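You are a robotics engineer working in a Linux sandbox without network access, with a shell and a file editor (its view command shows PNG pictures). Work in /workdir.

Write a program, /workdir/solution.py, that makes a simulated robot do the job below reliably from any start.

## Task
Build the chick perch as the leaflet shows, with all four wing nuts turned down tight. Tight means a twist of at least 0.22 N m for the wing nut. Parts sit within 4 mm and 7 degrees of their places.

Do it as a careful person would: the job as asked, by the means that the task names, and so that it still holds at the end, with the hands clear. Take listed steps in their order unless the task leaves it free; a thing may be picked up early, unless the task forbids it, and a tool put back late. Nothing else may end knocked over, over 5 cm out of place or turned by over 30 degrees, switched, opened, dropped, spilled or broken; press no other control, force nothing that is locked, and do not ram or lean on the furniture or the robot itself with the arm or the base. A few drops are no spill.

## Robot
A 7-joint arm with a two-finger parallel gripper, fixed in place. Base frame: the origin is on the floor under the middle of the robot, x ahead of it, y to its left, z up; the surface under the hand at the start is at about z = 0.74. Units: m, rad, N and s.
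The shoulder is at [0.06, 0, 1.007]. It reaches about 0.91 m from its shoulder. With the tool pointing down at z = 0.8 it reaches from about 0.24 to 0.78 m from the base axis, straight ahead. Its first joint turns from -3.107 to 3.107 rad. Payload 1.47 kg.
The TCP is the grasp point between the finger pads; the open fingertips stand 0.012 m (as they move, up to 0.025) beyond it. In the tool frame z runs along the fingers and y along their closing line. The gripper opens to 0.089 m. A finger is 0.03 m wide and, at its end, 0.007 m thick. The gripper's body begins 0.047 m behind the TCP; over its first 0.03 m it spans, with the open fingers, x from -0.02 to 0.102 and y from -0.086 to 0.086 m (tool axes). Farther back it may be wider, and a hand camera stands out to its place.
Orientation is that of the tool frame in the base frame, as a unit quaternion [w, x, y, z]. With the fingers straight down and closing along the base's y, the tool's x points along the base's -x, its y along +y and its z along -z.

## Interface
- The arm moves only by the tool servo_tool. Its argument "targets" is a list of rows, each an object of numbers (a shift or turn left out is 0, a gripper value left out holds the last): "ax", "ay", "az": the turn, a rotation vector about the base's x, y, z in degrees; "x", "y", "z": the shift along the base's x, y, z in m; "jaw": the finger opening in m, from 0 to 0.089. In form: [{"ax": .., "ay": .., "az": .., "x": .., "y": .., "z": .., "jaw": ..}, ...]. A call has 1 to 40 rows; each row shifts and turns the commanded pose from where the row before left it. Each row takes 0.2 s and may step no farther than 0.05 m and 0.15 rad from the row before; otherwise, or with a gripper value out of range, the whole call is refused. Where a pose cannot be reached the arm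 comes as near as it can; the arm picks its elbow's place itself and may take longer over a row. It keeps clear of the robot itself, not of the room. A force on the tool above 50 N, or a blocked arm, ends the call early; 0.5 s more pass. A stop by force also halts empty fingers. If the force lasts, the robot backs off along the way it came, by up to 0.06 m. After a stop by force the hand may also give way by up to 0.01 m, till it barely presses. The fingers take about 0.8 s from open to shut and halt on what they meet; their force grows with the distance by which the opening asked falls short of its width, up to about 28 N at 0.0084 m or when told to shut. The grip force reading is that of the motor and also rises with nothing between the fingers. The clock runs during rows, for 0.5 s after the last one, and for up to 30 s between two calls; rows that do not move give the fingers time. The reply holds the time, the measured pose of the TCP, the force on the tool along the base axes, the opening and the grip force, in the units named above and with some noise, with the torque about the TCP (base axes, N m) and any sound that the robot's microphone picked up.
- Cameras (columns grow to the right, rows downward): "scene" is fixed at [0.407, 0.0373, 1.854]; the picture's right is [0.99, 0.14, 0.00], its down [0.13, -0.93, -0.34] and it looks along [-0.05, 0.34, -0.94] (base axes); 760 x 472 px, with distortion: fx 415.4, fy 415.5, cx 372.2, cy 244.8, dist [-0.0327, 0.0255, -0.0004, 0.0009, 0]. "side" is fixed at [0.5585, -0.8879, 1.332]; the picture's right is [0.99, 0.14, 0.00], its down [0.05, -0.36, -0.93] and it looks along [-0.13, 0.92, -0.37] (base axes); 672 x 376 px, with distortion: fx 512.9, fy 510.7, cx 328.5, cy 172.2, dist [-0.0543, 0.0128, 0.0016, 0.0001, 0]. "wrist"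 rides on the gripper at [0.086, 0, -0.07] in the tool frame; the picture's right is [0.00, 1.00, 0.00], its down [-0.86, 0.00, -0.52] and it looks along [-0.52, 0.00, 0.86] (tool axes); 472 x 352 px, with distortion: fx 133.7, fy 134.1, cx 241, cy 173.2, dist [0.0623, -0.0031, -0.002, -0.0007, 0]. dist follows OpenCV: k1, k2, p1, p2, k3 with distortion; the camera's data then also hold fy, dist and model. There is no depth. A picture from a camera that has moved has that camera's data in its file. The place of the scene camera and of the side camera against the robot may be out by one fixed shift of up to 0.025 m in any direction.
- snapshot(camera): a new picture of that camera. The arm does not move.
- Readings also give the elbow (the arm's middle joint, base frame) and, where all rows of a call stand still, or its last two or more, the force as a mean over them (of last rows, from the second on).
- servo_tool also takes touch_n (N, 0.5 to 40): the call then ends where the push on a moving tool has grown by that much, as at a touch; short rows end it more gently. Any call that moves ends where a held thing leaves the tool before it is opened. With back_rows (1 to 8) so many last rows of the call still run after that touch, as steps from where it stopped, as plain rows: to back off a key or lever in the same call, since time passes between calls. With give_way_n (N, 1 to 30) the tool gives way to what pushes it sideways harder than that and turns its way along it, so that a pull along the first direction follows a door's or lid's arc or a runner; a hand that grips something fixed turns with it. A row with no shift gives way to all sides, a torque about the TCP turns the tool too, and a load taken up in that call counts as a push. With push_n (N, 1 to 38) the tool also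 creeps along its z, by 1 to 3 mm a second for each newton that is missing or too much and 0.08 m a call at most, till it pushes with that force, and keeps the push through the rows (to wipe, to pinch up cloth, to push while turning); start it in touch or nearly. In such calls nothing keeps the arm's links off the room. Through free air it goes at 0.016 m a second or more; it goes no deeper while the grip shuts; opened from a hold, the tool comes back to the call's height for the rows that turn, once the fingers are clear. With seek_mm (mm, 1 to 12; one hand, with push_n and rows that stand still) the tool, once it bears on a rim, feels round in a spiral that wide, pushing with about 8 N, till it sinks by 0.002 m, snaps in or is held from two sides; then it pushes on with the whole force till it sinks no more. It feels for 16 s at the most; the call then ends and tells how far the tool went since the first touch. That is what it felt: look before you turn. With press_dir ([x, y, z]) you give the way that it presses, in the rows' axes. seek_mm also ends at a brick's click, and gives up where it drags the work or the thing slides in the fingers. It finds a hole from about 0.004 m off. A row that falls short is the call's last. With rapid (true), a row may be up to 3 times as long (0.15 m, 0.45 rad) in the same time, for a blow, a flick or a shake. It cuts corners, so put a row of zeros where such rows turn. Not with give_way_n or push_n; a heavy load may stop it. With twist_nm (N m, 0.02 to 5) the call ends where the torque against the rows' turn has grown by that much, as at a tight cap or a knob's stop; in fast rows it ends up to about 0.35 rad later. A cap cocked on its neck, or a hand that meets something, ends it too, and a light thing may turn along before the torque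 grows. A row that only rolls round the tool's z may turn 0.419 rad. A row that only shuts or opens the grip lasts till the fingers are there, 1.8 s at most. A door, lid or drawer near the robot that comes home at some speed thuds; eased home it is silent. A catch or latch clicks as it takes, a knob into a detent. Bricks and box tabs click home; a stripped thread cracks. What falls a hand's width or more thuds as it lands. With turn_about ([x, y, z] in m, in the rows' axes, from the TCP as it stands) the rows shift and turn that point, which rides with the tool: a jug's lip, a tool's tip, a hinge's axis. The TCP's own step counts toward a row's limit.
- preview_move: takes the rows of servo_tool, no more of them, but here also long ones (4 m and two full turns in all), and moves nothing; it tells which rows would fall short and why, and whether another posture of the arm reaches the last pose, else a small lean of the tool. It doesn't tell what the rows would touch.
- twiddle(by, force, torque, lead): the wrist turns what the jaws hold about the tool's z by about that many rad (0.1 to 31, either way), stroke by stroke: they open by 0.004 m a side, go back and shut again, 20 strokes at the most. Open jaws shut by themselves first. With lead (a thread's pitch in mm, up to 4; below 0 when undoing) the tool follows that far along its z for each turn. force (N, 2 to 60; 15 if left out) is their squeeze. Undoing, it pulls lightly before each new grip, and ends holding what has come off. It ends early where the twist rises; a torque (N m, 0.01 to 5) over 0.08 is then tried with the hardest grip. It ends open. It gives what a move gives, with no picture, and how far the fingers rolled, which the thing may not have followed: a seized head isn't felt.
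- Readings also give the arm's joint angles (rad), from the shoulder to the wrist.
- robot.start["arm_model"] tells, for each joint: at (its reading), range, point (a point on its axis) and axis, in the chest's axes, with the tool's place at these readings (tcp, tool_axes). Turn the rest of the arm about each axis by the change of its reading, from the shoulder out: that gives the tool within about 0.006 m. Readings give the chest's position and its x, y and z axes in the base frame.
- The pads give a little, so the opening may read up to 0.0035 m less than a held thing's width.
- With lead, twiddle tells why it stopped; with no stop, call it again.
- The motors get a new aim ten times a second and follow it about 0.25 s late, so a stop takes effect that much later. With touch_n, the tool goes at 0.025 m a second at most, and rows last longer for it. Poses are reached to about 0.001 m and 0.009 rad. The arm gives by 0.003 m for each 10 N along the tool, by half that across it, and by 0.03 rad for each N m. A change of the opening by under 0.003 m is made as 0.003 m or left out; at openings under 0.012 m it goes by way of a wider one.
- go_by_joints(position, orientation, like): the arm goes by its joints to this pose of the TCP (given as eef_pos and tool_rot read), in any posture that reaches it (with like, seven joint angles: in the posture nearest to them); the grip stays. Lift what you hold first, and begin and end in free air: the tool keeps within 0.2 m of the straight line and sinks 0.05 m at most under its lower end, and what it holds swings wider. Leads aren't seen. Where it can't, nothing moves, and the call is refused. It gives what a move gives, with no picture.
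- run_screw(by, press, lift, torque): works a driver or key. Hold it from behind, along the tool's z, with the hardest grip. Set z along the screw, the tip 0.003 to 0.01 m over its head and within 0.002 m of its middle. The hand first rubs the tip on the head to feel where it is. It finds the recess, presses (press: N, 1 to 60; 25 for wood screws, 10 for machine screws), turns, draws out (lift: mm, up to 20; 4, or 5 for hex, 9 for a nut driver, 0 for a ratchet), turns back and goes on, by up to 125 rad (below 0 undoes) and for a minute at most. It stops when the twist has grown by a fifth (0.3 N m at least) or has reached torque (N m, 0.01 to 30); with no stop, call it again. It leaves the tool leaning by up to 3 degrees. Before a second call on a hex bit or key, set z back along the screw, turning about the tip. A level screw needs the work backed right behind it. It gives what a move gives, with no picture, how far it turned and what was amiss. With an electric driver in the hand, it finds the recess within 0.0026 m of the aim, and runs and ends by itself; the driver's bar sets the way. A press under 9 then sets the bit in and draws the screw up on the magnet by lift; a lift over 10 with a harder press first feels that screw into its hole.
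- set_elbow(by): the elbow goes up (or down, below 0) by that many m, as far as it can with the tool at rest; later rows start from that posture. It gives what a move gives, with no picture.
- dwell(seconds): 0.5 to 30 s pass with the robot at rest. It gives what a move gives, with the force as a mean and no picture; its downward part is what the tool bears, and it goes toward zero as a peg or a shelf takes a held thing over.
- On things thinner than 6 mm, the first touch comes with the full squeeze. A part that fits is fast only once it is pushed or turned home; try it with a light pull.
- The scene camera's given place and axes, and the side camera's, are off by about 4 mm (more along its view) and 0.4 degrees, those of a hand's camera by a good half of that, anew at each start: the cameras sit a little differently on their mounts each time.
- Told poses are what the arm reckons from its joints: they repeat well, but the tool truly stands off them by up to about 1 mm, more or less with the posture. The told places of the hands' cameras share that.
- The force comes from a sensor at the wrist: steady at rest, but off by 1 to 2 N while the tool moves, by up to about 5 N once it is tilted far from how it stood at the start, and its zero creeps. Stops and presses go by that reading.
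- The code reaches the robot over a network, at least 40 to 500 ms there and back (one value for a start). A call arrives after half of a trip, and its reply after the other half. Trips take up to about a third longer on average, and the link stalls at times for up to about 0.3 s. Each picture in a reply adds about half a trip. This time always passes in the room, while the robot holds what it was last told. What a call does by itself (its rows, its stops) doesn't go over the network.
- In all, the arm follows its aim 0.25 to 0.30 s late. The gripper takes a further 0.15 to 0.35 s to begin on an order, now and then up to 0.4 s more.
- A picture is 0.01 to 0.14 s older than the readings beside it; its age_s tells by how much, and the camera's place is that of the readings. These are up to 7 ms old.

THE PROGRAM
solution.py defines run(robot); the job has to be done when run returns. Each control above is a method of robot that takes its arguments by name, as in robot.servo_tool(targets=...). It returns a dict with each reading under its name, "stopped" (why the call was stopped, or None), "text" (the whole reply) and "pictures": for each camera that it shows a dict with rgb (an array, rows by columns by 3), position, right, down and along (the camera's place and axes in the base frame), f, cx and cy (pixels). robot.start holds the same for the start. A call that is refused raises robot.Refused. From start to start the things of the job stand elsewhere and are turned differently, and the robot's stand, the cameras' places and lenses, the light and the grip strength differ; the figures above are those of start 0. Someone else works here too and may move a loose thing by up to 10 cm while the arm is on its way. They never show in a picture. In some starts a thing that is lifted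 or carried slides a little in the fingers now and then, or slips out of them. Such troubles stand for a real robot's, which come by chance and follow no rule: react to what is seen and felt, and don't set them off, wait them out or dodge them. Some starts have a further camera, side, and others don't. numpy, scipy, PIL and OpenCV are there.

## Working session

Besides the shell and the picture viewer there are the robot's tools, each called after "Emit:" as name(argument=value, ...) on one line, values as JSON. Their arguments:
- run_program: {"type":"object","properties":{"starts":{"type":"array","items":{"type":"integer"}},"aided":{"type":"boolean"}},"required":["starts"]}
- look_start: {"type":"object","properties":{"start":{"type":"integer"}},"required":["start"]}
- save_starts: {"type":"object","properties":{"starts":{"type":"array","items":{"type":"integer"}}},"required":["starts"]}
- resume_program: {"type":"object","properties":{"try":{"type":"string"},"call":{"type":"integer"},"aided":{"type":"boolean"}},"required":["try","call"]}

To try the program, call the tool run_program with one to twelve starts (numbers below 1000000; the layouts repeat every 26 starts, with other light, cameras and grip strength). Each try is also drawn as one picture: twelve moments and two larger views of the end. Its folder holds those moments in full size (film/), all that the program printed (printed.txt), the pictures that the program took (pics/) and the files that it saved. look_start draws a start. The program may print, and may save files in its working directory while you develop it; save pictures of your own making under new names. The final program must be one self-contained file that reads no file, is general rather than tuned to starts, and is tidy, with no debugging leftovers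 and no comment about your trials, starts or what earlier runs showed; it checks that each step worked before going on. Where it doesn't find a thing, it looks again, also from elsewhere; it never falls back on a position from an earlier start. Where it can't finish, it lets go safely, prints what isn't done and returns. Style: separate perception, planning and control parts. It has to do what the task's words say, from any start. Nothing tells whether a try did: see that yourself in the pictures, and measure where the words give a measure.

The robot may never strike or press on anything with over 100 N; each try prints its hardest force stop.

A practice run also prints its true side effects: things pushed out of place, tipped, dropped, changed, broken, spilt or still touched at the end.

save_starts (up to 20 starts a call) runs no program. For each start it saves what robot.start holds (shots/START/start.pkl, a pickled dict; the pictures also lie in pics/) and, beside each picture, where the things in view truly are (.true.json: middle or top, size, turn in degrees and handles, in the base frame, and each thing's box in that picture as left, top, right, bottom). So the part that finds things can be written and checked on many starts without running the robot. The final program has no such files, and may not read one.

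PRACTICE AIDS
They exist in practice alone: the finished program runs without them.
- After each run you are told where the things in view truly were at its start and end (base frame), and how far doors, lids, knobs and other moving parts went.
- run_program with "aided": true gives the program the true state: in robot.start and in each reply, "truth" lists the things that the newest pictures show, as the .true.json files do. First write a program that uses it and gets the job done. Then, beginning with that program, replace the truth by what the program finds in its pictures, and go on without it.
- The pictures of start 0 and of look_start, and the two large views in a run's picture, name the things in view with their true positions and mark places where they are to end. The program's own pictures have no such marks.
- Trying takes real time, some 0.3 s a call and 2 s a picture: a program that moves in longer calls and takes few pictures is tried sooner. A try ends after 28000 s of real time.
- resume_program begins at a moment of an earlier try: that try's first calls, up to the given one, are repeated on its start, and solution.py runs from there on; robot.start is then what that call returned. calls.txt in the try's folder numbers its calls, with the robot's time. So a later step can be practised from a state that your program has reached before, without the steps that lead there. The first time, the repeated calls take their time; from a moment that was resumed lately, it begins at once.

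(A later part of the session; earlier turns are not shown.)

```bash
cd /workdir/dev; cat src/d_scene.py src/e_planning.py src/f_control.py
```

```text
LEAST_SCORE = {BASE: 0.55, LEAFLET: 0.3, PALE_RAIL: 0.6, STAINED_RAIL: 0.4, SPACER: 0.45, PEG: 0.35, NUT: 0.12,
               CUP: 0.4, MIRROR: 0.5}
LEAST_MATCH = 0.2
KIT = {PALE_RAIL: 1, STAINED_RAIL: 2, MIRROR: 1, CUP: 1, SPACER: 6, PEG: 2, NUT: 4}


def cell_for(shape):
    """A map's cell that suits the size of a shape's features."""
    return {BASE: 0.005, LEAFLET: 0.007, PALE_RAIL: 0.003, STAINED_RAIL: 0.003, NUT: 0.0015}.get(shape, 0.002)


def refined(shape, pose, views, things):
    """A sighting of a thing at rest, fitted to the views from a first guess."""
    spread = (0.004, 0.004, 0.0005, 0, 0, min(0.15, 0.004 / shape.radius) * (shape.period > 0))
    return fit(shape, pose, views, things, spread)


class Scene:
    """What is known of the table and the things on it."""

    def __init__(self):
        self.things = [Thing(ROBOT_FOOT, standing(*SHOULDER[:2]))]
        self.table = None
        self.base = None
        self.built = []

    def add(self, shape, pose, loose=False):
        self.things.append(Thing(shape, pose, loose))
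        return self.things[-1]

    def without(self, *left_out):
        return [thing for thing in self.things if thing not in left_out]

    def loose(self, shape):
        return [thing for thing in self.things if thing.loose and thing.shape is shape]

    def within_table(self, points):
        """How far points lie inside the table's outline."""
        frame, half = self.table
        return (half - abs(apply(inv(frame), points)[..., :2])).min(-1)

    @property
    def middle(self):
        return place_of(self.table[0])

    def trace_table(self, views):
        """The table is the least rectangle round the largest stretch of cloth, taken across what lies on it."""
        steps = np.arange(-1.1, 1.1, 0.008)
        cloth = ndimage.binary_opening(from_above(views, "cloth", TABLE, steps, steps)[0] > 0.5, iterations=2)
        labels, _ = ndimage.label(ndimage.binary_dilation(cloth, iterations=8))
        rows, columns = np.nonzero(cloth & (labels == np.argmax(np.bincount(labels.ravel(), cloth.ravel()))))
        points = np.stack([steps[columns], steps[rows]], 1)
        boxes = {yaw: np.percentile(points @ turn(z=yaw)[:2, :2], [0.4, 99.6], axis=0) for yaw in np.arange(90) * DEG}
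        yaw = min(boxes, key=lambda yaw: np.ptp(boxes[yaw], axis=0).prod())
        self.table = turn(z=yaw) @ standing(*boxes[yaw].mean(0)), np.ptp(boxes[yaw], axis=0) / 2

    def move_base(self, pose):
        """Puts the base, with all that is built onto it, at a new pose."""
        motion = pose @ inv(self.base.pose)
        for thing in [self.base, *self.built]:
            thing.pose = motion @ thing.pose

    def sightings(self, shape, views, middle, span, apart_from, most=1):
        """Poses of a shape on the table that none of the given things accounts for, the likeliest first."""
        found, taken = [], list(apart_from)
        foot = TABLE + SOCKET_Z * (shape in (CUP, MIRROR))
        rough = (LEAFLET, ROBOT_FOOT) if shape is NUT else (LEAFLET, ROBOT_FOOT, HOLDER)
        covers = [thing for thing in taken if thing.shape not in rough]
        for pose, score in spot(shape, views, middle, span, covers, foot, cell_for(shape), most=60):
            core = apply(pose, [0, 0, 0.8 * shape.height])
            on_table = self.within_table(apply(pose, shape.core)).min() > -0.03
            if score > LEAST_SCORE[shape] and on_table and distances(core[None], taken)[0] > 0.002:
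                pose, match = refined(shape, pose, views, apart_from) if shape in KIT else (pose, 1)
                if match > LEAST_MATCH:
                    found.append(Sighting(pose, score * match))
                    taken.append(Thing(shape, pose))
            if len(found) > most + 2:
                break
        return sorted(found, key=lambda sighting: -sighting.score)[:most]

    def take_stock(self, views):
        """Finds the parts of the kit."""
        for shape, count in KIT.items():
            middle, span = self.middle, 0.7
            if shape is CUP and self.loose(MIRROR):
                middle, span = self.loose(MIRROR)[0].place, 0.1
            for pose, _ in self.sightings(shape, views, middle, span, self.things, count):
                self.add(shape, pose, loose=True)
            if shape is CUP and self.loose(CUP) and self.loose(MIRROR):
                self.add_holder(self.loose(CUP)[0], self.loose(MIRROR)[0], views)

    def add_holder(self, cup, mirror, views):
        """The holder lies under the cup and the mirror, and keeps both square to itself."""
        way = cup.place - mirror.place
        guess = standing(*cup.place[:2], np.arctan2(-way[0], way[1]))
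        holder = self.add(HOLDER, fit(HOLDER, guess, views, self.things, (0.001, 0.001, 0, 0, 0, 0.03)).pose)
        for thing in (cup, mirror):
            thing.pose = standing(*thing.place[:2], yaw_of(holder.pose), thing.place[2])

    def built_in(self, shape, x):
        """The thing of a kind that is built in nearest to a row of the base."""
        return min((thing for thing in self.built if thing.shape is shape),
                   key=lambda thing: abs(apply(inv(self.base.pose), thing.place)[0] - x))


# ======================================================================================
# Planning
# ======================================================================================

# A way to hold a kind of part. The hand twists about the part's axis and tilts about its own closing line (degrees);
# it aims at a height and a station along the part, which lie at a depth and an offset in the pads. Skews are
# further twists and leans that the closing pads straighten out. Earlier entries are better.
Hold = namedtuple("Hold", "height twists tilts depths offsets stations skews", defaults=[(0.0,), (0.0,), ((0, 0),)])
Grasp = namedtuple("Grasp", "tool opening grip width cost")

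ALL_ROUND = tuple(range(0, 360, 15))
TILTS = (0, 15, -15, 30, -30, 42)
SKEWS = tuple((twist, lean) for lean in (0, 12, -12, 24, -24) for twist in (0, 20, -20))
RAIL_HOLD = Hold(0.011, (0, 180), (0, 12, -12, 24), (0.008, 0.005, 0.002), stations=(0.03, 0.0, -0.03))
RAIL_END_HOLD = RAIL_HOLD._replace(stations=(0.0, -0.05, 0.05, -0.09, 0.09, -0.12))
HOLDS = {                               # good for building a part in
    PALE_RAIL: [RAIL_HOLD],
    STAINED_RAIL: [RAIL_HOLD],
    SPACER: [Hold(0.033, ALL_ROUND, TILTS, (0.012, 0.005), (0.0, -0.006))],
    PEG: [Hold(0.046, ALL_ROUND, TILTS, (0.01, 0.005), (0.0, -0.006, 0.006))],
    NUT: [Hold(0.008, (0, 180), (0,), (0.005,))],
    CUP: [Hold(0.037, ALL_ROUND, TILTS, (0.01, 0.006))],
    MIRROR: [Hold(0.074, (0, 180), TILTS, (0.012,))],
}
ROUGH_HOLDS = {                         # good enough for moving a part to a better place
    **HOLDS,
    PALE_RAIL: [RAIL_END_HOLD],
    STAINED_RAIL: [RAIL_END_HOLD],
    NUT: [Hold(0.008, (0, 180), TILTS, (0.005, 0.002), (0.0, -0.008, 0.008), skews=SKEWS[:3]),
          Hold(0.017, (0, 180), (*TILTS, 55), (0.005,), (0.0, -0.009, 0.009), (-0.012, 0.012), SKEWS),
          Hold(0.016, (90, 270), (*TILTS, 55), (0.006, 0.003), (0.0, -0.008, 0.008), skews=SKEWS[:3])],
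}
SPARES = (0.008, 0.005, 0.003)          # room between each open finger and the part
ROLL_LIMIT = 160 * DEG
ROOMY = 0.006                           # more clearance than this is no better for a grasp
TIGHT = 0.0012
TRAVEL_ROOM = 0.015
CARRY_HEIGHT = 0.062                    # clear of any part that stands on the table, wherever that may be


def stretch(tool):
    """The way from the shoulder to the wrist for a tool pose."""
    axis = tool[:3, 2]
    flange = place_of(tool) - 0.247 * axis - SHOULDER
    across = flange - (flange @ axis) * axis
    return flange - 0.076 * across / norm(across)


def in_reach(tool):
    wrist = stretch(tool)
    return norm(wrist) <= 0.632 and norm(wrist[:2]) >= 0.13 and abs(to_polar(tool)[3]) <= ROLL_LIMIT


def within_reach(polar):
    """The tool pose for a polar pose, drawn in or pushed out as far as the arm needs."""
    polar = np.array(polar)
    for _ in range(150):
        wrist = stretch(from_polar(polar))
        if norm(wrist) > 0.633:
            polar[0] -= 0.003
        elif norm(wrist[:2]) < 0.129 or polar[0] < 0.19:
            polar[0] += 0.003
        else:
            break
    return from_polar(polar)


def room(tool, points, things):
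    """How far points that ride on the tool stay from the things and the table."""
    points = apply(tool, points)
    return min(distances(points, things).min(), points[:, 2].min() - TABLE)


def clear_above(tool, points, things):
    """The tool pose, raised as far as it takes for the points on it to be clear."""
    for rise in np.arange(0, 0.2, 0.01):
        raised = within_reach(to_polar(shift(z=rise) @ tool))
        if room(raised, points, things) > 0.01:
            break
    return raised


def crowding(clearance):
    return 3 * (max(0.0, ROOMY - clearance) / ROOMY) ** 2


def width_between(pads, thing):
    """How far the fingers must open for a thing; pads is the pose of the middle between their tips."""
    points = apply(inv(pads) @ thing.pose, thing.shape.skin)
    return 2 * np.abs(points[(abs(points[:, 0]) < 0.02) & (points[:, 2] < 0.001), 1]).max()


def grasps(thing, holds, things):
    """The clear ways to take a thing, the best first."""
    options = []
    for rank, hold in enumerate(holds):
        for twist, tilt, (skew, lean), *choices in product(
                hold.twists, hold.tilts, hold.skews, *map(enumerate, (hold.depths, hold.offsets, hold.stations))):
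            ranks, (depth, offset, station) = zip(*choices)
            aim, within = thing.pose @ turn(z=twist * DEG) @ shift(station, 0, hold.height), shift(-offset, 0, depth)
            pads = aim @ hand_down((0, 0, 0), skew * DEG, tilt * DEG) @ turn(x=lean * DEG) @ within
            if abs(pads[2, 1]) < 0.12 + abs(lean * DEG) and pads[2, 2] < -0.55 and in_reach(pads @ shift(z=-0.024)):
                angles = abs(tilt) + abs(skew) + 3 * abs(lean) + np.arccos(-pads[2, 2]) / DEG
                cost = angles / 40 + 0.4 * (rank + sum(ranks)) + 0.1 * abs(to_polar(pads)[3])
                options.append((cost, len(options), pads, aim @ hand_down((0, 0, 0), 0, tilt * DEG) @ within))
    ready = []
    for cost, index, pads, square in sorted(options):
        while ready and ready[0][0] <= cost:
            yield heappop(ready)[2]
        width = width_between(square, thing)
        back = shift(z=-fingertip(width))
        for spare in SPARES:
            opening = round(width_between(pads, thing) + 2 * spare, 3)
            points = apply(pads @ back, hand_skin(opening))
            lowest = min(points[:, 2].min(), apply(pads @ back, hand_skin(round(width, 3)))[:, 2].min())
            if lowest > TABLE + TIGHT and (clearance := distances(points, things).min()) > TIGHT:
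                total = cost + crowding(min(spare, clearance))
                grasp = Grasp(pads @ back, opening, inv(square @ back) @ thing.pose, width, total)
                heappush(ready, (total, (index, spare), grasp))
    while ready:
        yield heappop(ready)[2]


def seating(grip, width, seats, things):
    """Of the poses that a held thing may take, the one that suits the hand best, or None."""
    options = []
    for seat in seats:
        tool = seat @ inv(grip)
        if tool[2, 2] < -0.55 and in_reach(tool) and in_reach(shift(z=0.06) @ tool):
            points = apply(tool, hand_skin(round(width + 2 * SPARES[1], 3)))
            clearance = distances(points, things).min()
            if clearance > TIGHT and points[:, 2].min() > TABLE:
                options.append((crowding(clearance / 2) + 0.1 * abs(to_polar(tool)[3]), len(options), seat))
    return min(options)[2] if options else None


def transfer(thing, holds, seats, things, shunned=()):
    """The best grasp from which a thing can also be put onto one of the seats, or None."""
    tried = set()
    for grasp in grasps(thing, holds, things):
        if any(norm(grasp.tool - tool) < 0.3 for tool in shunned):
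            continue
        kind = tuple(np.round(grasp.grip[:3, 2:] if len(seats) > 4 else grasp.grip[:3], 3).ravel())
        if kind not in tried and seating(grasp.grip, grasp.width, seats, things) is not None:
            return grasp
        tried.add(kind)
    return None


def travel(start, end, points, things, low):
    """A clear way for points on the tool: up, round the robot and down, as lists of poses.

    A low way is for a load: it keeps just over the loose parts, and rises only where something stands higher.
    """
    def count(first, last):
        return int(np.ceil(abs(last - first) / [0.03, 0.05, 0.03, 0.11, 0.09, 0.09] - 0.05).max())

    def leg(first, last):
        return [within_reach(polar) for polar in np.linspace(first, last, count(first, last) + 1)[1:]]

    first, last, fine = to_polar(start), to_polar(end), 4
    relief = Relief(things, TABLE + CARRY_HEIGHT, TRAVEL_ROOM)
    polars = np.linspace(first, last, fine * max(1, count(first, last)) + 1)
    apart = abs(np.subtract.outer(*[np.arange(len(polars))] * 2)) / fine
    needs = np.full(len(polars), TABLE if low else max(first[2], last[2]))
    needs[[0, -1]] = np.maximum(needs[0], (first[2], last[2]))
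    for _ in range(6):
        polars[:, 2] = np.minimum((needs - 0.025 * np.maximum(apart - 1, 0)).max(1), 1.17)
        lacks = np.array([relief.lack(apply(within_reach(polar), points)).max() for polar in polars])
        if lacks.max() < 0.001:
            break
        needs = np.where(lacks > 0, np.maximum(needs, polars[:, 2] + lacks), needs)
    legs = [leg(first, polars[0]), [within_reach(polar) for polar in polars[fine::fine]], leg(polars[-1], last)]
    legs = [poses for poses in legs if poses]
    legs[-1][-1] = end
    return legs


def viewpoint(eye, points, things):
    """A clear tool pose that brings the camera as near as may be to eye, or None."""
    options = []
    tilts = (28, 10) if eye[2] > TABLE + 0.22 else (10, 28)
    for tilt, roll in product(tilts, (0, -45, 45, -90, 90)):
        wish = hand_down(eye, azimuth(eye) + roll * DEG, tilt * DEG) @ inv(CAMERA)
        for rise in np.arange(0, 0.2, 0.02):
            tool = within_reach(to_polar(shift(z=rise) @ wish))
            if room(tool, points, things) > TRAVEL_ROOM:
                miss = norm(place_of(tool @ CAMERA) - eye)
                options.append((miss + 0.0002 * abs(roll) + 0.0005 * abs(tilt - tilts[0]), len(options), tool))
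                break
        if options and min(options)[0] < 0.006:
            break
    return min(options)[2] if options else None


def survey_eyes(scene, height=0.26, spacing=0.17):
    """Places for the camera that cover the table as far as the arm reaches, to and fro."""
    eyes = []
    for lap, radius in enumerate((0.31, 0.47, 0.63, 0.78)):
        for bearing in np.arange(-1.4, 2.8, spacing / radius)[::(-1) ** lap]:
            eye = np.array([*SHOULDER[:2] + radius * np.array([np.cos(bearing), np.sin(bearing)]), TABLE + height])
            if scene.within_table(eye) > -0.01 and distances(eye[None] - 0.2 * UP, scene.things, 0.1)[0] > -0.02:
                eyes.append(eye)
    return eyes


def free_spot(scene, thing):
    """An upright pose for a thing on a free part of the table that the hand reaches well."""
    spots = [standing(*SHOULDER[:2], bearing) @ standing(radius, 0, twist, 0)
             for radius, bearing, twist in product(np.arange(0.3, 0.63, 0.02), np.arange(-1.4, 2.8, 0.04), (0, 0.8, -0.8))]
    spine = np.linspace(-1, 1, 9)[:, None] * [thing.shape.radius, 0, 0]
    spots = [pose for pose in spots if scene.within_table(apply(pose, spine)).min() > 0.04]
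    clear = distances(np.vstack([apply(pose, spine) for pose in spots]), scene.without(thing), 0.07)
    errands = norm([place_of(pose) - thing.place for pose in spots], axis=1)
    return spots[np.argmax(clear.reshape(len(spots), -1).min(1) - 0.02 * errands)]


def spun(seat, twists):
    return [seat @ turn(z=twist * DEG) for twist in twists]


def spiral(reach):
    """Steps on the arm's grid round a middle, the nearest first."""
    steps = [np.array(step, float) for step in product(range(-reach, reach + 1), repeat=2)]
    return sorted((step for step in steps if 0 < norm(step) < reach + 0.5), key=lambda step: (norm(step), np.arctan2(*step)))


# ======================================================================================
# Control
# ======================================================================================

GRID = 0.00104                          # the arm comes to rest in steps of about this length
SLACK = np.repeat([0.0006, 0.33 * DEG], 3)      # so it stands at most this far from its commanded pose
STILL = np.zeros(6)


class Setback(Exception):
    """A step did not work out this time."""


class Arm:
    """The arm, its gripper and its camera. tool is the measured pose and aim the commanded one."""

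    def __init__(self, robot):
        self.robot = robot
        self.mount = np.eye(4)
        self.note(robot.start)

    def note(self, reply, aim=None):
        w, x, y, z = reply["tool_rot"]
        self.tool = shift(*reply["eef_pos"])
        self.tool[:3, :3] = Rotation.from_quat([x, y, z, w]).as_matrix()
        self.aim = self.tool if aim is None else stepped(self.tool, np.clip(step_between(self.tool, aim), -SLACK, SLACK))
        self.gap = reply["finger_gap"]
        self.force = np.array(reply.get("mean force", reply["contact_force"]))
        self.torque = np.array(reply["wrist_torque"])
        self.joints = np.array(reply["joint angles"])
        self.stopped = bool(reply["stopped"])

    @property
    def height(self):
        return self.tool[2, 3]

    def send(self, rows, **options):
        """Runs rows, each a step or an opening of the fingers; False if something stopped them."""
        for first in range(0, len(rows), 40):
            targets, aim = [], self.aim
            for row in rows[first:first + 40]:
                if np.ndim(row):
                    targets.append(dict(zip(("x", "y", "z", "ax", "ay", "az"), (row * np.repeat([1, 1 / DEG], 3)).tolist())))
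                    aim = stepped(aim, row)
                else:
                    targets.append({"jaw": float(min(row, WIDE_OPEN))})
            self.note(self.robot.servo_tool(targets=targets, **options), aim)
            if self.stopped:
                return False
        return True

    def follow(self, *legs):
        """Goes through lists of poses, with a pause at the end of each."""
        rows, last = [], self.aim
        for poses in legs:
            for goal in poses:
                for pose in line(last, goal):
                    rows.append(step_between(last, pose))
                    last = pose
            rows += [STILL] * 2
        return self.send(rows)

    def settle(self, goal):
        """Closes what small gap is left to a goal."""
        for _ in range(2):
            step = step_between(self.aim, goal)
            if (abs(step) > SLACK / 3).any():
                self.send([*pieces(step, 0.015, 0.06), STILL])

    def feel(self, way, touch, pace=0.002):
        """Moves straight along way until the push has grown by touch; False if it did."""
        return self.send(pieces(np.r_[way, 0, 0, 0], pace), touch_n=touch)

    def lower_to(self, height, touch, pace=0.002):
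        return self.feel(min(height - self.aim[2, 3], 0) * UP, touch, pace)

    def rolling(self, angle, pace=0.4):
        """The rows that roll a downward tool, anticlockwise from above."""
        return pieces(np.r_[0, 0, 0, angle * UP], swing=pace)

    def rest(self):
        """Stands still for a steady reading of the force and the torque."""
        self.send([STILL] * 3)

    def unwind(self):
        """Goes to a high pose in the posture that has the elbow up and the wrist unrolled."""
        self.send([WIDE_OPEN, *pieces(np.r_[max(0.0, 1.09 - self.height) * UP, 0, 0, 0])])
        bearing = azimuth(place_of(self.tool))
        goal = from_polar([0.4, bearing, 1.09, 0, 0, 0])
        x, y, z, w = Rotation.from_matrix(goal[:3, :3]).as_quat()
        self.note(self.robot.go_by_joints(position=place_of(goal).tolist(), orientation=[w, x, y, z],
                                          like=[bearing, -0.2, 0, 1.9, 0, 1.4, 0]))

    def raise_elbow(self):
        """Brings an elbow that has drifted sideways back over the arm."""
        if abs(self.joints[2]) > 0.5:
            self.note(self.robot.set_elbow(by=0.1), self.aim)

    def look(self):
        return View(self.robot.snapshot(camera="wrist")["pictures"]["wrist"], self.tool, self.gap, self.mount)
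```

```bash
cd /workdir/dev; cat src/g_job.py
```

```text
# ======================================================================================
# The job
# ======================================================================================

ATTEMPTS = 6
TIGHT_TWIST = 0.4
CLEAR_OF_WINGS, ROUND_THE_HUB = 0.048, 0.021            # openings of the fingers about a wing nut
WING_LAG = 33 * DEG                                     # how far pads round the hub turn before they meet the wings


class Worker:
    """Finds, fetches and carries parts; what it holds rides on the tool at self.grip."""

    def __init__(self, robot):
        self.arm, self.scene = Arm(robot), Scene()
        self.held, self.grip, self.width = None, None, None

    # ---------------------------------------------------------------- moving

    def outline(self):
        """Points on the hand and on what it holds, in the tool frame."""
        hand = hand_skin(round(self.arm.gap, 3))
        return np.vstack([hand, apply(self.grip, self.held.shape.skin)]) if self.held else hand

    def obstacles(self):
        return self.scene.without(self.held)

    def go(self, goal):
        """Takes the tool to a pose by a clear way."""
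        arm = self.arm
        for _ in range(3):
            free = arm.follow(*travel(arm.aim, goal, self.outline(), self.obstacles(), bool(self.held)))
            self.check_hold()
            if not free:
                break
            arm.raise_elbow()
            if (abs(step_between(arm.tool, goal)) < 6 * SLACK).all():
                return
        raise Setback("the arm does not get to its goal")

    def open_to(self, opening):
        """Sets the empty fingers, after rising to where they have room for it."""
        arm = self.arm
        if abs(opening - arm.gap) > 0.003:
            sweep = np.vstack([hand_skin(round(gap, 3)) for gap in np.linspace(arm.gap, opening, 3)])
            tool = clear_above(arm.aim, sweep, self.obstacles())
            if tool[2, 3] > arm.aim[2, 3] + 0.005:
                arm.follow([tool])
            arm.send([opening])

    def check_hold(self):
        if self.held:
            self.held.pose = self.arm.tool @ self.grip
            if self.arm.gap < max(0.001, self.width / 4):
                self.lose()

    def lose(self):
        thing, self.held = self.held, None
        thing.pose = standing(*thing.place[:2])
        thing.lost = True
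        raise Setback(f"the {thing.shape.name} slipped out of the fingers")

    # ---------------------------------------------------------------- looking

    def look_from(self, eye):
        """A view from as near to eye as the camera gets."""
        if not self.held:
            self.open_to(WIDE_OPEN)
        tool = viewpoint(eye, self.outline(), self.obstacles())
        if tool is not None:
            self.go(tool)
        return self.arm.look()

    def look_about(self, point):
        """Views of the table round a point, from above and from four sides."""
        bearings = azimuth(point) + np.arange(4) * np.pi / 2
        offsets = [np.zeros(2), *(0.1 * np.stack([np.cos(bearings), np.sin(bearings)], 1))]
        return [self.look_from(np.r_[point[:2] + offset, TABLE + 0.19]) for offset in offsets]

    def look_round(self):
        """Views of the whole table from high above."""
        bearings = np.arange(-40, 111, 30) * DEG
        views = []
        for bearing in bearings[::1 if azimuth(place_of(self.arm.tool)) < bearings.mean() else -1]:
            self.go(from_polar([0.42, bearing, 1.09, 0, 0, -30 * DEG]))
            views.append(self.arm.look())
        return views

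    def survey(self):
        """Finds the table, the base and all the parts, and learns the camera's true mount from the base."""
        scene = self.scene
        self.arm.unwind()
        views = self.look_round()
        scene.trace_table(views)
        for shape in (BASE, LEAFLET):
            found = scene.sightings(shape, views, scene.middle, 0.7, scene.things)
            if found:
                scene.add(shape, found[0].pose)
        scene.base = next((thing for thing in scene.things if thing.shape is BASE), None)
        if scene.base is None:
            raise Setback("the base is not to be seen")
        scene.move_base(fit(BASE, scene.base.pose, views, [], (0.01, 0.01, 0, 0, 0, 0.05), (5, 4, 3, 2)).pose)
        close = []
        for roll, tilt in ((-140, 0), (-70, 0), (0, 25), (70, 0), (140, 0)):
            self.go(hand_down(scene.base.place + 0.2 * UP, azimuth(scene.base.place) + roll * DEG, tilt * DEG))
            close.append(self.arm.look())
        close += [self.look_from(eye) for eye in survey_eyes(scene)]
        scene.move_base(fit(BASE, scene.base.pose, close, [], (0.01, 0.01, 0.001, 0, 0, 0.05),
                            (5, 4, 3, 2, 1.5, 1.5), calibrate=True).pose)
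        self.arm.mount = inv(close[0].told) @ close[0].camera
        for view in views:
            view.camera = view.told @ self.arm.mount
        scene.take_stock(views + close)

    def look_again(self, thing):
        """Checks from close by where a loose thing stands, and hunts for it if it is gone."""
        scene = self.scene
        for height, span in ((0.115, 0.02), (0.25, 0.2)):
            if not thing.lost or span > 0.1:
                view = self.look_from(thing.place + (thing.shape.height + height + 0.9 * thing.shape.radius) * UP)
                found = scene.sightings(thing.shape, [view], thing.place, span, scene.without(thing))
                if found:
                    pose = found[0].pose
                    if thing.shape in (CUP, MIRROR):        # these keep the way they face in the holder
                        pose = standing(*place_of(pose)[:2], yaw_of(thing.pose), pose[2, 3])
                    thing.pose, thing.lost = pose, False
                    return view if span < 0.1 else self.look_again(thing)
        raise Setback(f"the {thing.shape.name} is not to be seen")

    def sight_base(self, views, about):
        """Brings the base's pose up to date, most exactly round a point."""
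        scene = self.scene
        pose, score = fit(BASE, scene.base.pose, views, scene.without(scene.base),
                          (0.002, 0.002, 0.0006, 0, 0, 0.012), pivot=shift(*about))
        scene.move_base(pose)

    def sight_held(self, view):
        """Brings the held thing's pose in the hand up to date."""
        thing = self.held
        spread = (0.0005, 0.0002, 0.003, 0, 0, 0)
        if thing.shape.radius > 0.1:
            spread = (0.001, 0.0004, 0.003, 0.005, 0.03, 0.005)
        pose, score = fit(thing.shape, view.tool @ self.grip, [view], [], spread, (5, 3, 2, 1.5), pivot=view.tool)
        self.grip = inv(view.tool) @ pose
        thing.pose = pose

    # ---------------------------------------------------------------- taking and letting go

    def take(self, thing, holds, seats):
        """Picks a thing up so that it can be put onto one of the seats; False if there is no such grasp."""
        arm, scene = self.arm, self.scene
        views = [self.look_again(thing)]
        grasp = transfer(thing, holds, seats, scene.without(thing), thing.shunned)
        if grasp is None:
            return False
        above = thing.place[2] + thing.shape.height + 0.008 - apply(grasp.tool, hand_skin(grasp.opening))[:, 2].min()
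        self.open_to(grasp.opening)
        self.go(within_reach(to_polar(shift(z=above) @ grasp.tool)))
        views.append(arm.look())
        before = thing.pose
        thing.pose = refined(thing.shape, before, views, scene.without(thing)).pose
        if not shows(thing, views[-1], scene.without(thing)):
            thing.pose, thing.lost = before, True
            raise Setback(f"the {thing.shape.name} is no longer where it was")
        goal = thing.pose @ inv(before) @ grasp.tool
        arm.settle(shift(z=arm.aim[2, 3] - goal[2, 3]) @ goal)
        retreat = pieces(np.r_[above * UP, 0, 0, 0], 0.01)
        if not any(arm.lower_to(goal[2, 3], 4, 0.003) for _ in range(2)) and arm.height > goal[2, 3] + 0.002:
            thing.shunned.append(grasp.tool)
            arm.send(retreat)
            raise Setback(f"the hand met something on its way to the {thing.shape.name}")
        arm.send([0.0])
        if not -0.005 < arm.gap - grasp.width < 0.003 or arm.gap < 0.001:
            thing.shunned.append(grasp.tool)
            arm.send([grasp.opening, *retreat])
            raise Setback(f"the fingers did not close well on the {thing.shape.name}")
        miss = apply(inv(arm.tool), place_of(goal))         # the pads make up for it only along their closing line
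        self.held, self.width, self.grip = thing, grasp.width, shift(miss[0], 0, miss[2]) @ grasp.grip
        arm.feel(0.025 * UP, 8, 0.005)
        self.check_hold()
        return True

    def let_go(self):
        """Opens the fingers a little and lifts them off the thing."""
        arm, thing = self.arm, self.held
        thing.pose, self.held = arm.tool @ self.grip, None
        arm.send([arm.gap + 2 * SPARES[1] + 0.001])
        top = apply(thing.pose, thing.shape.skin)[:, 2].max()
        arm.feel(max(0.005, top + 0.012 - apply(arm.tool, self.outline())[:, 2].min()) * UP, 5, 0.005)

    def set_down(self):
        """Stands the held thing on a free part of the table."""
        thing = self.held
        spot = free_spot(self.scene, thing)
        seat = seating(self.grip, self.width, spun(spot, twists_of(thing.shape)), self.obstacles())
        tool = (spot if seat is None else seat) @ inv(self.grip)
        self.go(shift(z=0.02) @ tool)
        self.arm.lower_to(tool[2, 3] - 0.008, 3)
        self.let_go()
        thing.pose = standing(*thing.place[:2], yaw_of(thing.pose))

    def fetch(self, shape, seats):
        """Picks up the handiest loose part of a kind; one that is hard to get at is first moved."""
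        scene = self.scene
        if not scene.loose(shape):
            raise Setback(f"no {shape.name} is to be seen")

        def effort(thing):
            grasp = transfer(thing, HOLDS[shape], seats, scene.without(thing), thing.shunned)
            return 20 * thing.lost + (10 if grasp is None else grasp.cost)

        thing = min(scene.loose(shape), key=effort)
        if not self.take(thing, HOLDS[shape], seats):
            if not self.take(thing, ROUGH_HOLDS[shape], spun(free_spot(scene, thing), twists_of(shape))):
                thing.shunned.clear()
                raise Setback(f"the {shape.name} cannot be got at")
            self.set_down()
            thing.shunned.clear()
            if not self.take(thing, HOLDS[shape], seats):
                raise Setback(f"the {shape.name} cannot be taken squarely")


def twists_of(shape):
    return (0, 180) if shape.radius > 0.1 else ALL_ROUND


class Builder(Worker):
    """Carries out the leaflet's steps."""

    def present(self, shape, owner, seat, twists, mouth):
        """Fetches a part and holds it just over the mouth that lies so high above its seat on the owner.

        Gives the part's pose at the seat.
        """
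        arm, scene = self.arm, self.scene
        if not self.held:
            self.fetch(shape, spun(owner.pose @ seat, twists))
        chosen = seating(self.grip, self.width, spun(owner.pose @ seat, twists), self.obstacles())
        if chosen is None:
            raise Setback(f"the {shape.name} cannot be brought to its place")
        seat = inv(owner.pose) @ chosen
        views = []
        for rise, back in ((0.035, 0.05), (0.007, 0.0)):
            tool = shift(z=mouth + rise) @ owner.pose @ seat @ inv(self.grip)
            self.go(clear_above(shift(*-back * tool[:2, 0]) @ tool, self.outline(), self.obstacles()) if back else tool)
            views.append(arm.look())
            self.check_hold()
            self.sight_held(views[-1])
            self.sight_base(views, apply(owner.pose, place_of(seat)))
            if owner is not scene.base:
                owner.pose = fit(owner.shape, owner.pose, views, scene.without(owner), (0.002, 0.001, 0.0003, 0, 0, 0.005),
                                 (3, 2, 1.5), pivot=owner.pose @ shift(*place_of(seat))).pose
        return owner.pose @ seat

    def hover(self, pose, point=(0, 0, 0), lift=0.0):
        """Lifts the held thing a little and sets it over a pose, most exactly at a point of it."""
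        arm = self.arm
        tool = pose @ inv(self.grip)
        tool[2, 3] = arm.aim[2, 3] + lift
        if lift:
            arm.follow([shift(z=lift) @ arm.aim], [tool])
        arm.settle(tool)
        lever = apply(self.grip, point)
        arm.settle(shift(*((tool - arm.tool)[:2, :3] @ lever)) @ tool)

    def work_in(self, seat, touch, near=0.004):
        """Lowers the held thing to its seat, and feels round for the way on wherever it is held up."""
        arm = self.arm
        floor = (seat @ inv(self.grip))[2, 3]
        aim, least, lift = seat, np.inf, 0.0
        while True:
            self.hover(aim, lift=lift)
            arm.lower_to(floor - 0.003, touch)
            if near < arm.height - floor < least - 0.004:
                arm.lower_to(floor - 0.003, touch + 2, 0.001)
            self.check_hold()
            left = arm.height - floor
            if left <= near:
                return
            if left < least - 0.004:
                middle, least, steps = aim, left, iter(spiral(3))
            step, lift = next(steps, None), 0.003
            if step is None:
                raise Setback(f"the {self.held.shape.name} does not go in")
            aim = shift(*step * GRID) @ middle

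    def confirm(self, thing, seat):
        """Looks whether a thing that was let go sits at its seat, and if so counts it as built in."""
        view = self.arm.look()
        pose, score = fit(thing.shape, seat, [view], self.scene.without(thing), (0.0015, 0.0015, 0.003, 0, 0, 0.01))
        thing.pose, thing.loose = shift(z=seat[2, 3] - pose[2, 3]) @ pose, False
        self.scene.built.append(thing)

    def lay_pale_rail(self):
        seat = self.present(PALE_RAIL, self.scene.base, standing(NOTCH_X, 0, 90 * DEG, NOTCH_Z), (0, 180),
                            RUNNER_Z - NOTCH_Z)
        thing = self.held
        self.work_in(seat, 3)
        self.let_go()
        self.confirm(thing, seat)

    def set_peg(self, side):
        arm = self.arm
        rail = self.scene.built_in(PALE_RAIL, NOTCH_X)
        hole = side * HOLE_Y * np.sign(rail.pose[:3, 0] @ self.scene.base.pose[:3, 1])
        early = 0.007
        seat = self.present(PEG, rail, shift(hole, 0, RAIL_Z - PEG_HEAD + early), ALL_ROUND, PEG_HEAD - early)
        thing = self.held
        self.work_in(shift(z=0.019) @ seat, 5)
        seat[:2, 3] = apply(self.scene.base.pose, [NOTCH_X, side * HOLE_Y, 0])[:2]
        self.work_in(shift(z=0.002) @ seat, 5, 0.005)
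        self.let_go()
        seat = shift(z=-early) @ seat
        top = apply(seat, [0, 0, PEG.height])
        press = hand_down(top + fingertip(0.0) * UP, yaw_of(arm.tool))
        arm.send([0.0, *pieces(step_between(arm.aim, shift(z=0.02) @ press), 0.01)])
        arm.lower_to(press[2, 3] - 0.006, 14)
        proud = arm.height - press[2, 3]
        arm.send([*pieces(np.r_[0.02 * UP, 0, 0, 0], 0.01), 0.04])
        self.confirm(thing, seat)
        if proud > 0.003:
            raise Setback("the peg stands proud")

    def set_spacer(self, x, side, level):
        foot = RUNNER_Z + level * SPACER_Z
        early = max(0.0, BOLT_TOP[x] - foot - 0.088)
        seat = self.present(SPACER, self.scene.base, shift(x, side * HOLE_Y, foot + early), ALL_ROUND,
                            BOLT_TOP[x] - foot - early)
        thing = self.held
        self.work_in(seat, 3, 0.006)
        self.let_go()
        self.confirm(thing, shift(z=-early) @ seat)

    def hang_rail(self, x, level):
        arm = self.arm
        foot = RUNNER_Z + level * SPACER_Z
        mouth = BOLT_TOP[x] - foot
        seat = self.present(STAINED_RAIL, self.scene.base, standing(x, 0, 90 * DEG, foot), (0, 180), mouth + 0.002)
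        thing = self.held
        first = np.array([HOLE_Y * np.sign(self.grip[0, 0]), 0, 0])     # the hole on the camera's side goes on first
        pitch = turn(y=1.5 * DEG * np.sign(first[0]))
        aim, point, steps = seat @ pitch, first, iter(spiral(3))
        middle, floor, lift = aim, (seat @ inv(self.grip))[2, 3], 0.0
        unloaded = arm.torque
        while True:
            self.hover(aim, point, lift)
            arm.lower_to(floor + 0.01, 3)
            self.check_hold()
            if arm.height < floor + 0.013:
                break
            if point is first:
                arm.send([np.r_[-GRID * UP, 0, 0, 0], STILL, STILL])
                if (arm.torque - unloaded) @ np.cross(seat[:3, :3] @ first, UP) < 0:
                    middle, point, steps = aim, -first, iter(spiral(3))
            step, lift = next(steps, None), 0.003
            if step is None:
                raise Setback("the rail does not go over the bolts")
            along, across = (seat[:2, :2].T @ step) * GRID
            if point is first:
                aim = shift(*step * GRID) @ middle
            else:
                aim = middle @ shift(along) @ shift(*first) @ turn(z=-across / (2 * first[0])) @ shift(*-first)
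        self.work_in(aim @ inv(pitch), 5)
        self.let_go()
        self.confirm(thing, seat)

    def start_nut(self, seat):
        """Turns the held nut onto its bolt until a light pull no longer lifts it."""
        arm = self.arm
        floor = (seat @ inv(self.grip))[2, 3]
        for step in [np.zeros(2), *spiral(1)]:
            self.hover(shift(*step * 1.5 * GRID) @ seat)
            arm.rest()
            pulled = arm.force[2] - 1.2
            arm.lower_to(floor - 0.006, 3)
            arm.send(arm.rolling(-230 * DEG), push_n=4)
            for way, touch in ((0.003, 6), (0.004, 2.5)):
                arm.feel(way * UP, touch, 0.001)
                arm.rest()
                self.check_hold()
                if arm.force[2] < pulled:
                    return
            arm.send(arm.rolling(230 * DEG))
        raise Setback("the wing nut does not take the thread")

    def screw_nut(self, x, side, level):
        arm, scene = self.arm, self.scene
        rail_top = RUNNER_Z + level * SPACER_Z + RAIL_Z
        bolt = shift(x, side * HOLE_Y, BOLT_TOP[x])
        self.fetch(NUT, spun(scene.base.pose @ bolt, ALL_ROUND))
        heading = azimuth(apply(scene.base.pose, place_of(bolt))) + 150 * DEG
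        twist = heading - yaw_of(scene.base.pose @ inv(self.grip))
        seat = self.present(NUT, scene.base, bolt, (twist / DEG,), 0.0)
        thing = self.held
        self.start_nut(seat)
        thing.pose, thing.loose, self.held = arm.tool @ self.grip, False, None
        scene.built.append(thing)
        centre = np.r_[place_of(seat)[:2], scene.base.place[2] + rail_top + 0.003 + fingertip(0.016)]
        arm.send([CLEAR_OF_WINGS])
        arm.settle(hand_down(centre, yaw_of(arm.aim)))
        back = np.pi
        for _ in range(16):
            if not arm.send([CLEAR_OF_WINGS, *arm.rolling(back), STILL, ROUND_THE_HUB, *arm.rolling(-np.pi - WING_LAG)],
                            twist_nm=0.15):
                break
            back = np.pi + WING_LAG
        else:
            raise Setback("the wing nut does not come to its seat")
        arm.send([CLEAR_OF_WINGS, *arm.rolling(WING_LAG), STILL, 0.0])
        arm.send(arm.rolling(-60 * DEG, 2 * DEG), twist_nm=TIGHT_TWIST)
        arm.send([CLEAR_OF_WINGS])
        thing.pose = standing(*centre[:2], yaw_of(arm.tool), scene.base.place[2] + rail_top)
        arm.feel(0.03 * UP, 5, 0.005)

    def plug(self, shape, x, twists):
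        scene = self.scene
        rail = scene.built_in(STAINED_RAIL, x)
        seat = inv(rail.pose) @ standing(*rail.place[:2], yaw_of(scene.base.pose), rail.place[2] + RAIL_Z - STUB)
        seat = self.present(shape, rail, seat, twists, STUB)
        thing = self.held
        self.work_in(seat, 4)
        self.let_go()
        self.confirm(thing, seat)

    def steps(self):
        """The leaflet's steps in their order, as what each does and how."""
        sides = ((-1, "right"), (1, "left"))
        rows = ((FRONT_X, 1, "front"), (REAR_X, 2, "rear"))
        yield "find the kit", self.survey
        yield "lay the pale rail in the notches", self.lay_pale_rail
        for side, hand in sides:
            yield f"set the {hand} peg", partial(self.set_peg, side)
        for (x, level, name), (side, hand) in product(
                ((REAR_X, 0, "first rear"), (FRONT_X, 0, "front"), (REAR_X, 1, "second rear")), sides):
            yield f"put the {name} {hand} spacer on its bolt", partial(self.set_spacer, x, side, level)
        for x, level, name in rows:
            yield f"put the {name} stained rail on its bolts", partial(self.hang_rail, x, level)
        for (x, level, name), (side, hand) in product(rows, sides):
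            yield f"turn the {name} {hand} wing nut down tight", partial(self.screw_nut, x, side, level)
        yield "put the cup in the front rail", partial(self.plug, CUP, FRONT_X, (0, 90, 180, 270))
        yield "put the mirror in the rear rail", partial(self.plug, MIRROR, REAR_X, (-90,))

    def attempt(self, step):
        """Tries a step several times; gives what last went wrong, or None once it has worked."""
        for _ in range(ATTEMPTS):
            try:
                return step()
            except Setback as setback:
                trouble = setback
                self.recover()
        return trouble

    def recover(self):
        if self.held:
            self.arm.feel(0.04 * UP, 6)
            self.set_down()

    def withdraw(self):
        polar = to_polar(self.arm.tool)
        self.go(within_reach([0.35, polar[1], 1.09, 0, 0, 0]))


def run(robot):
    builder = Builder(robot)
    steps = list(builder.steps())
    for index, (name, step) in enumerate(steps):
        trouble = builder.attempt(step)
        if trouble:
            print(f"Stopped: {trouble}. Not done: " + "; ".join(name for name, _ in steps[index:]) + ".")
            break
    else:
        print("The chick perch is built.")
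    builder.withdraw()
```

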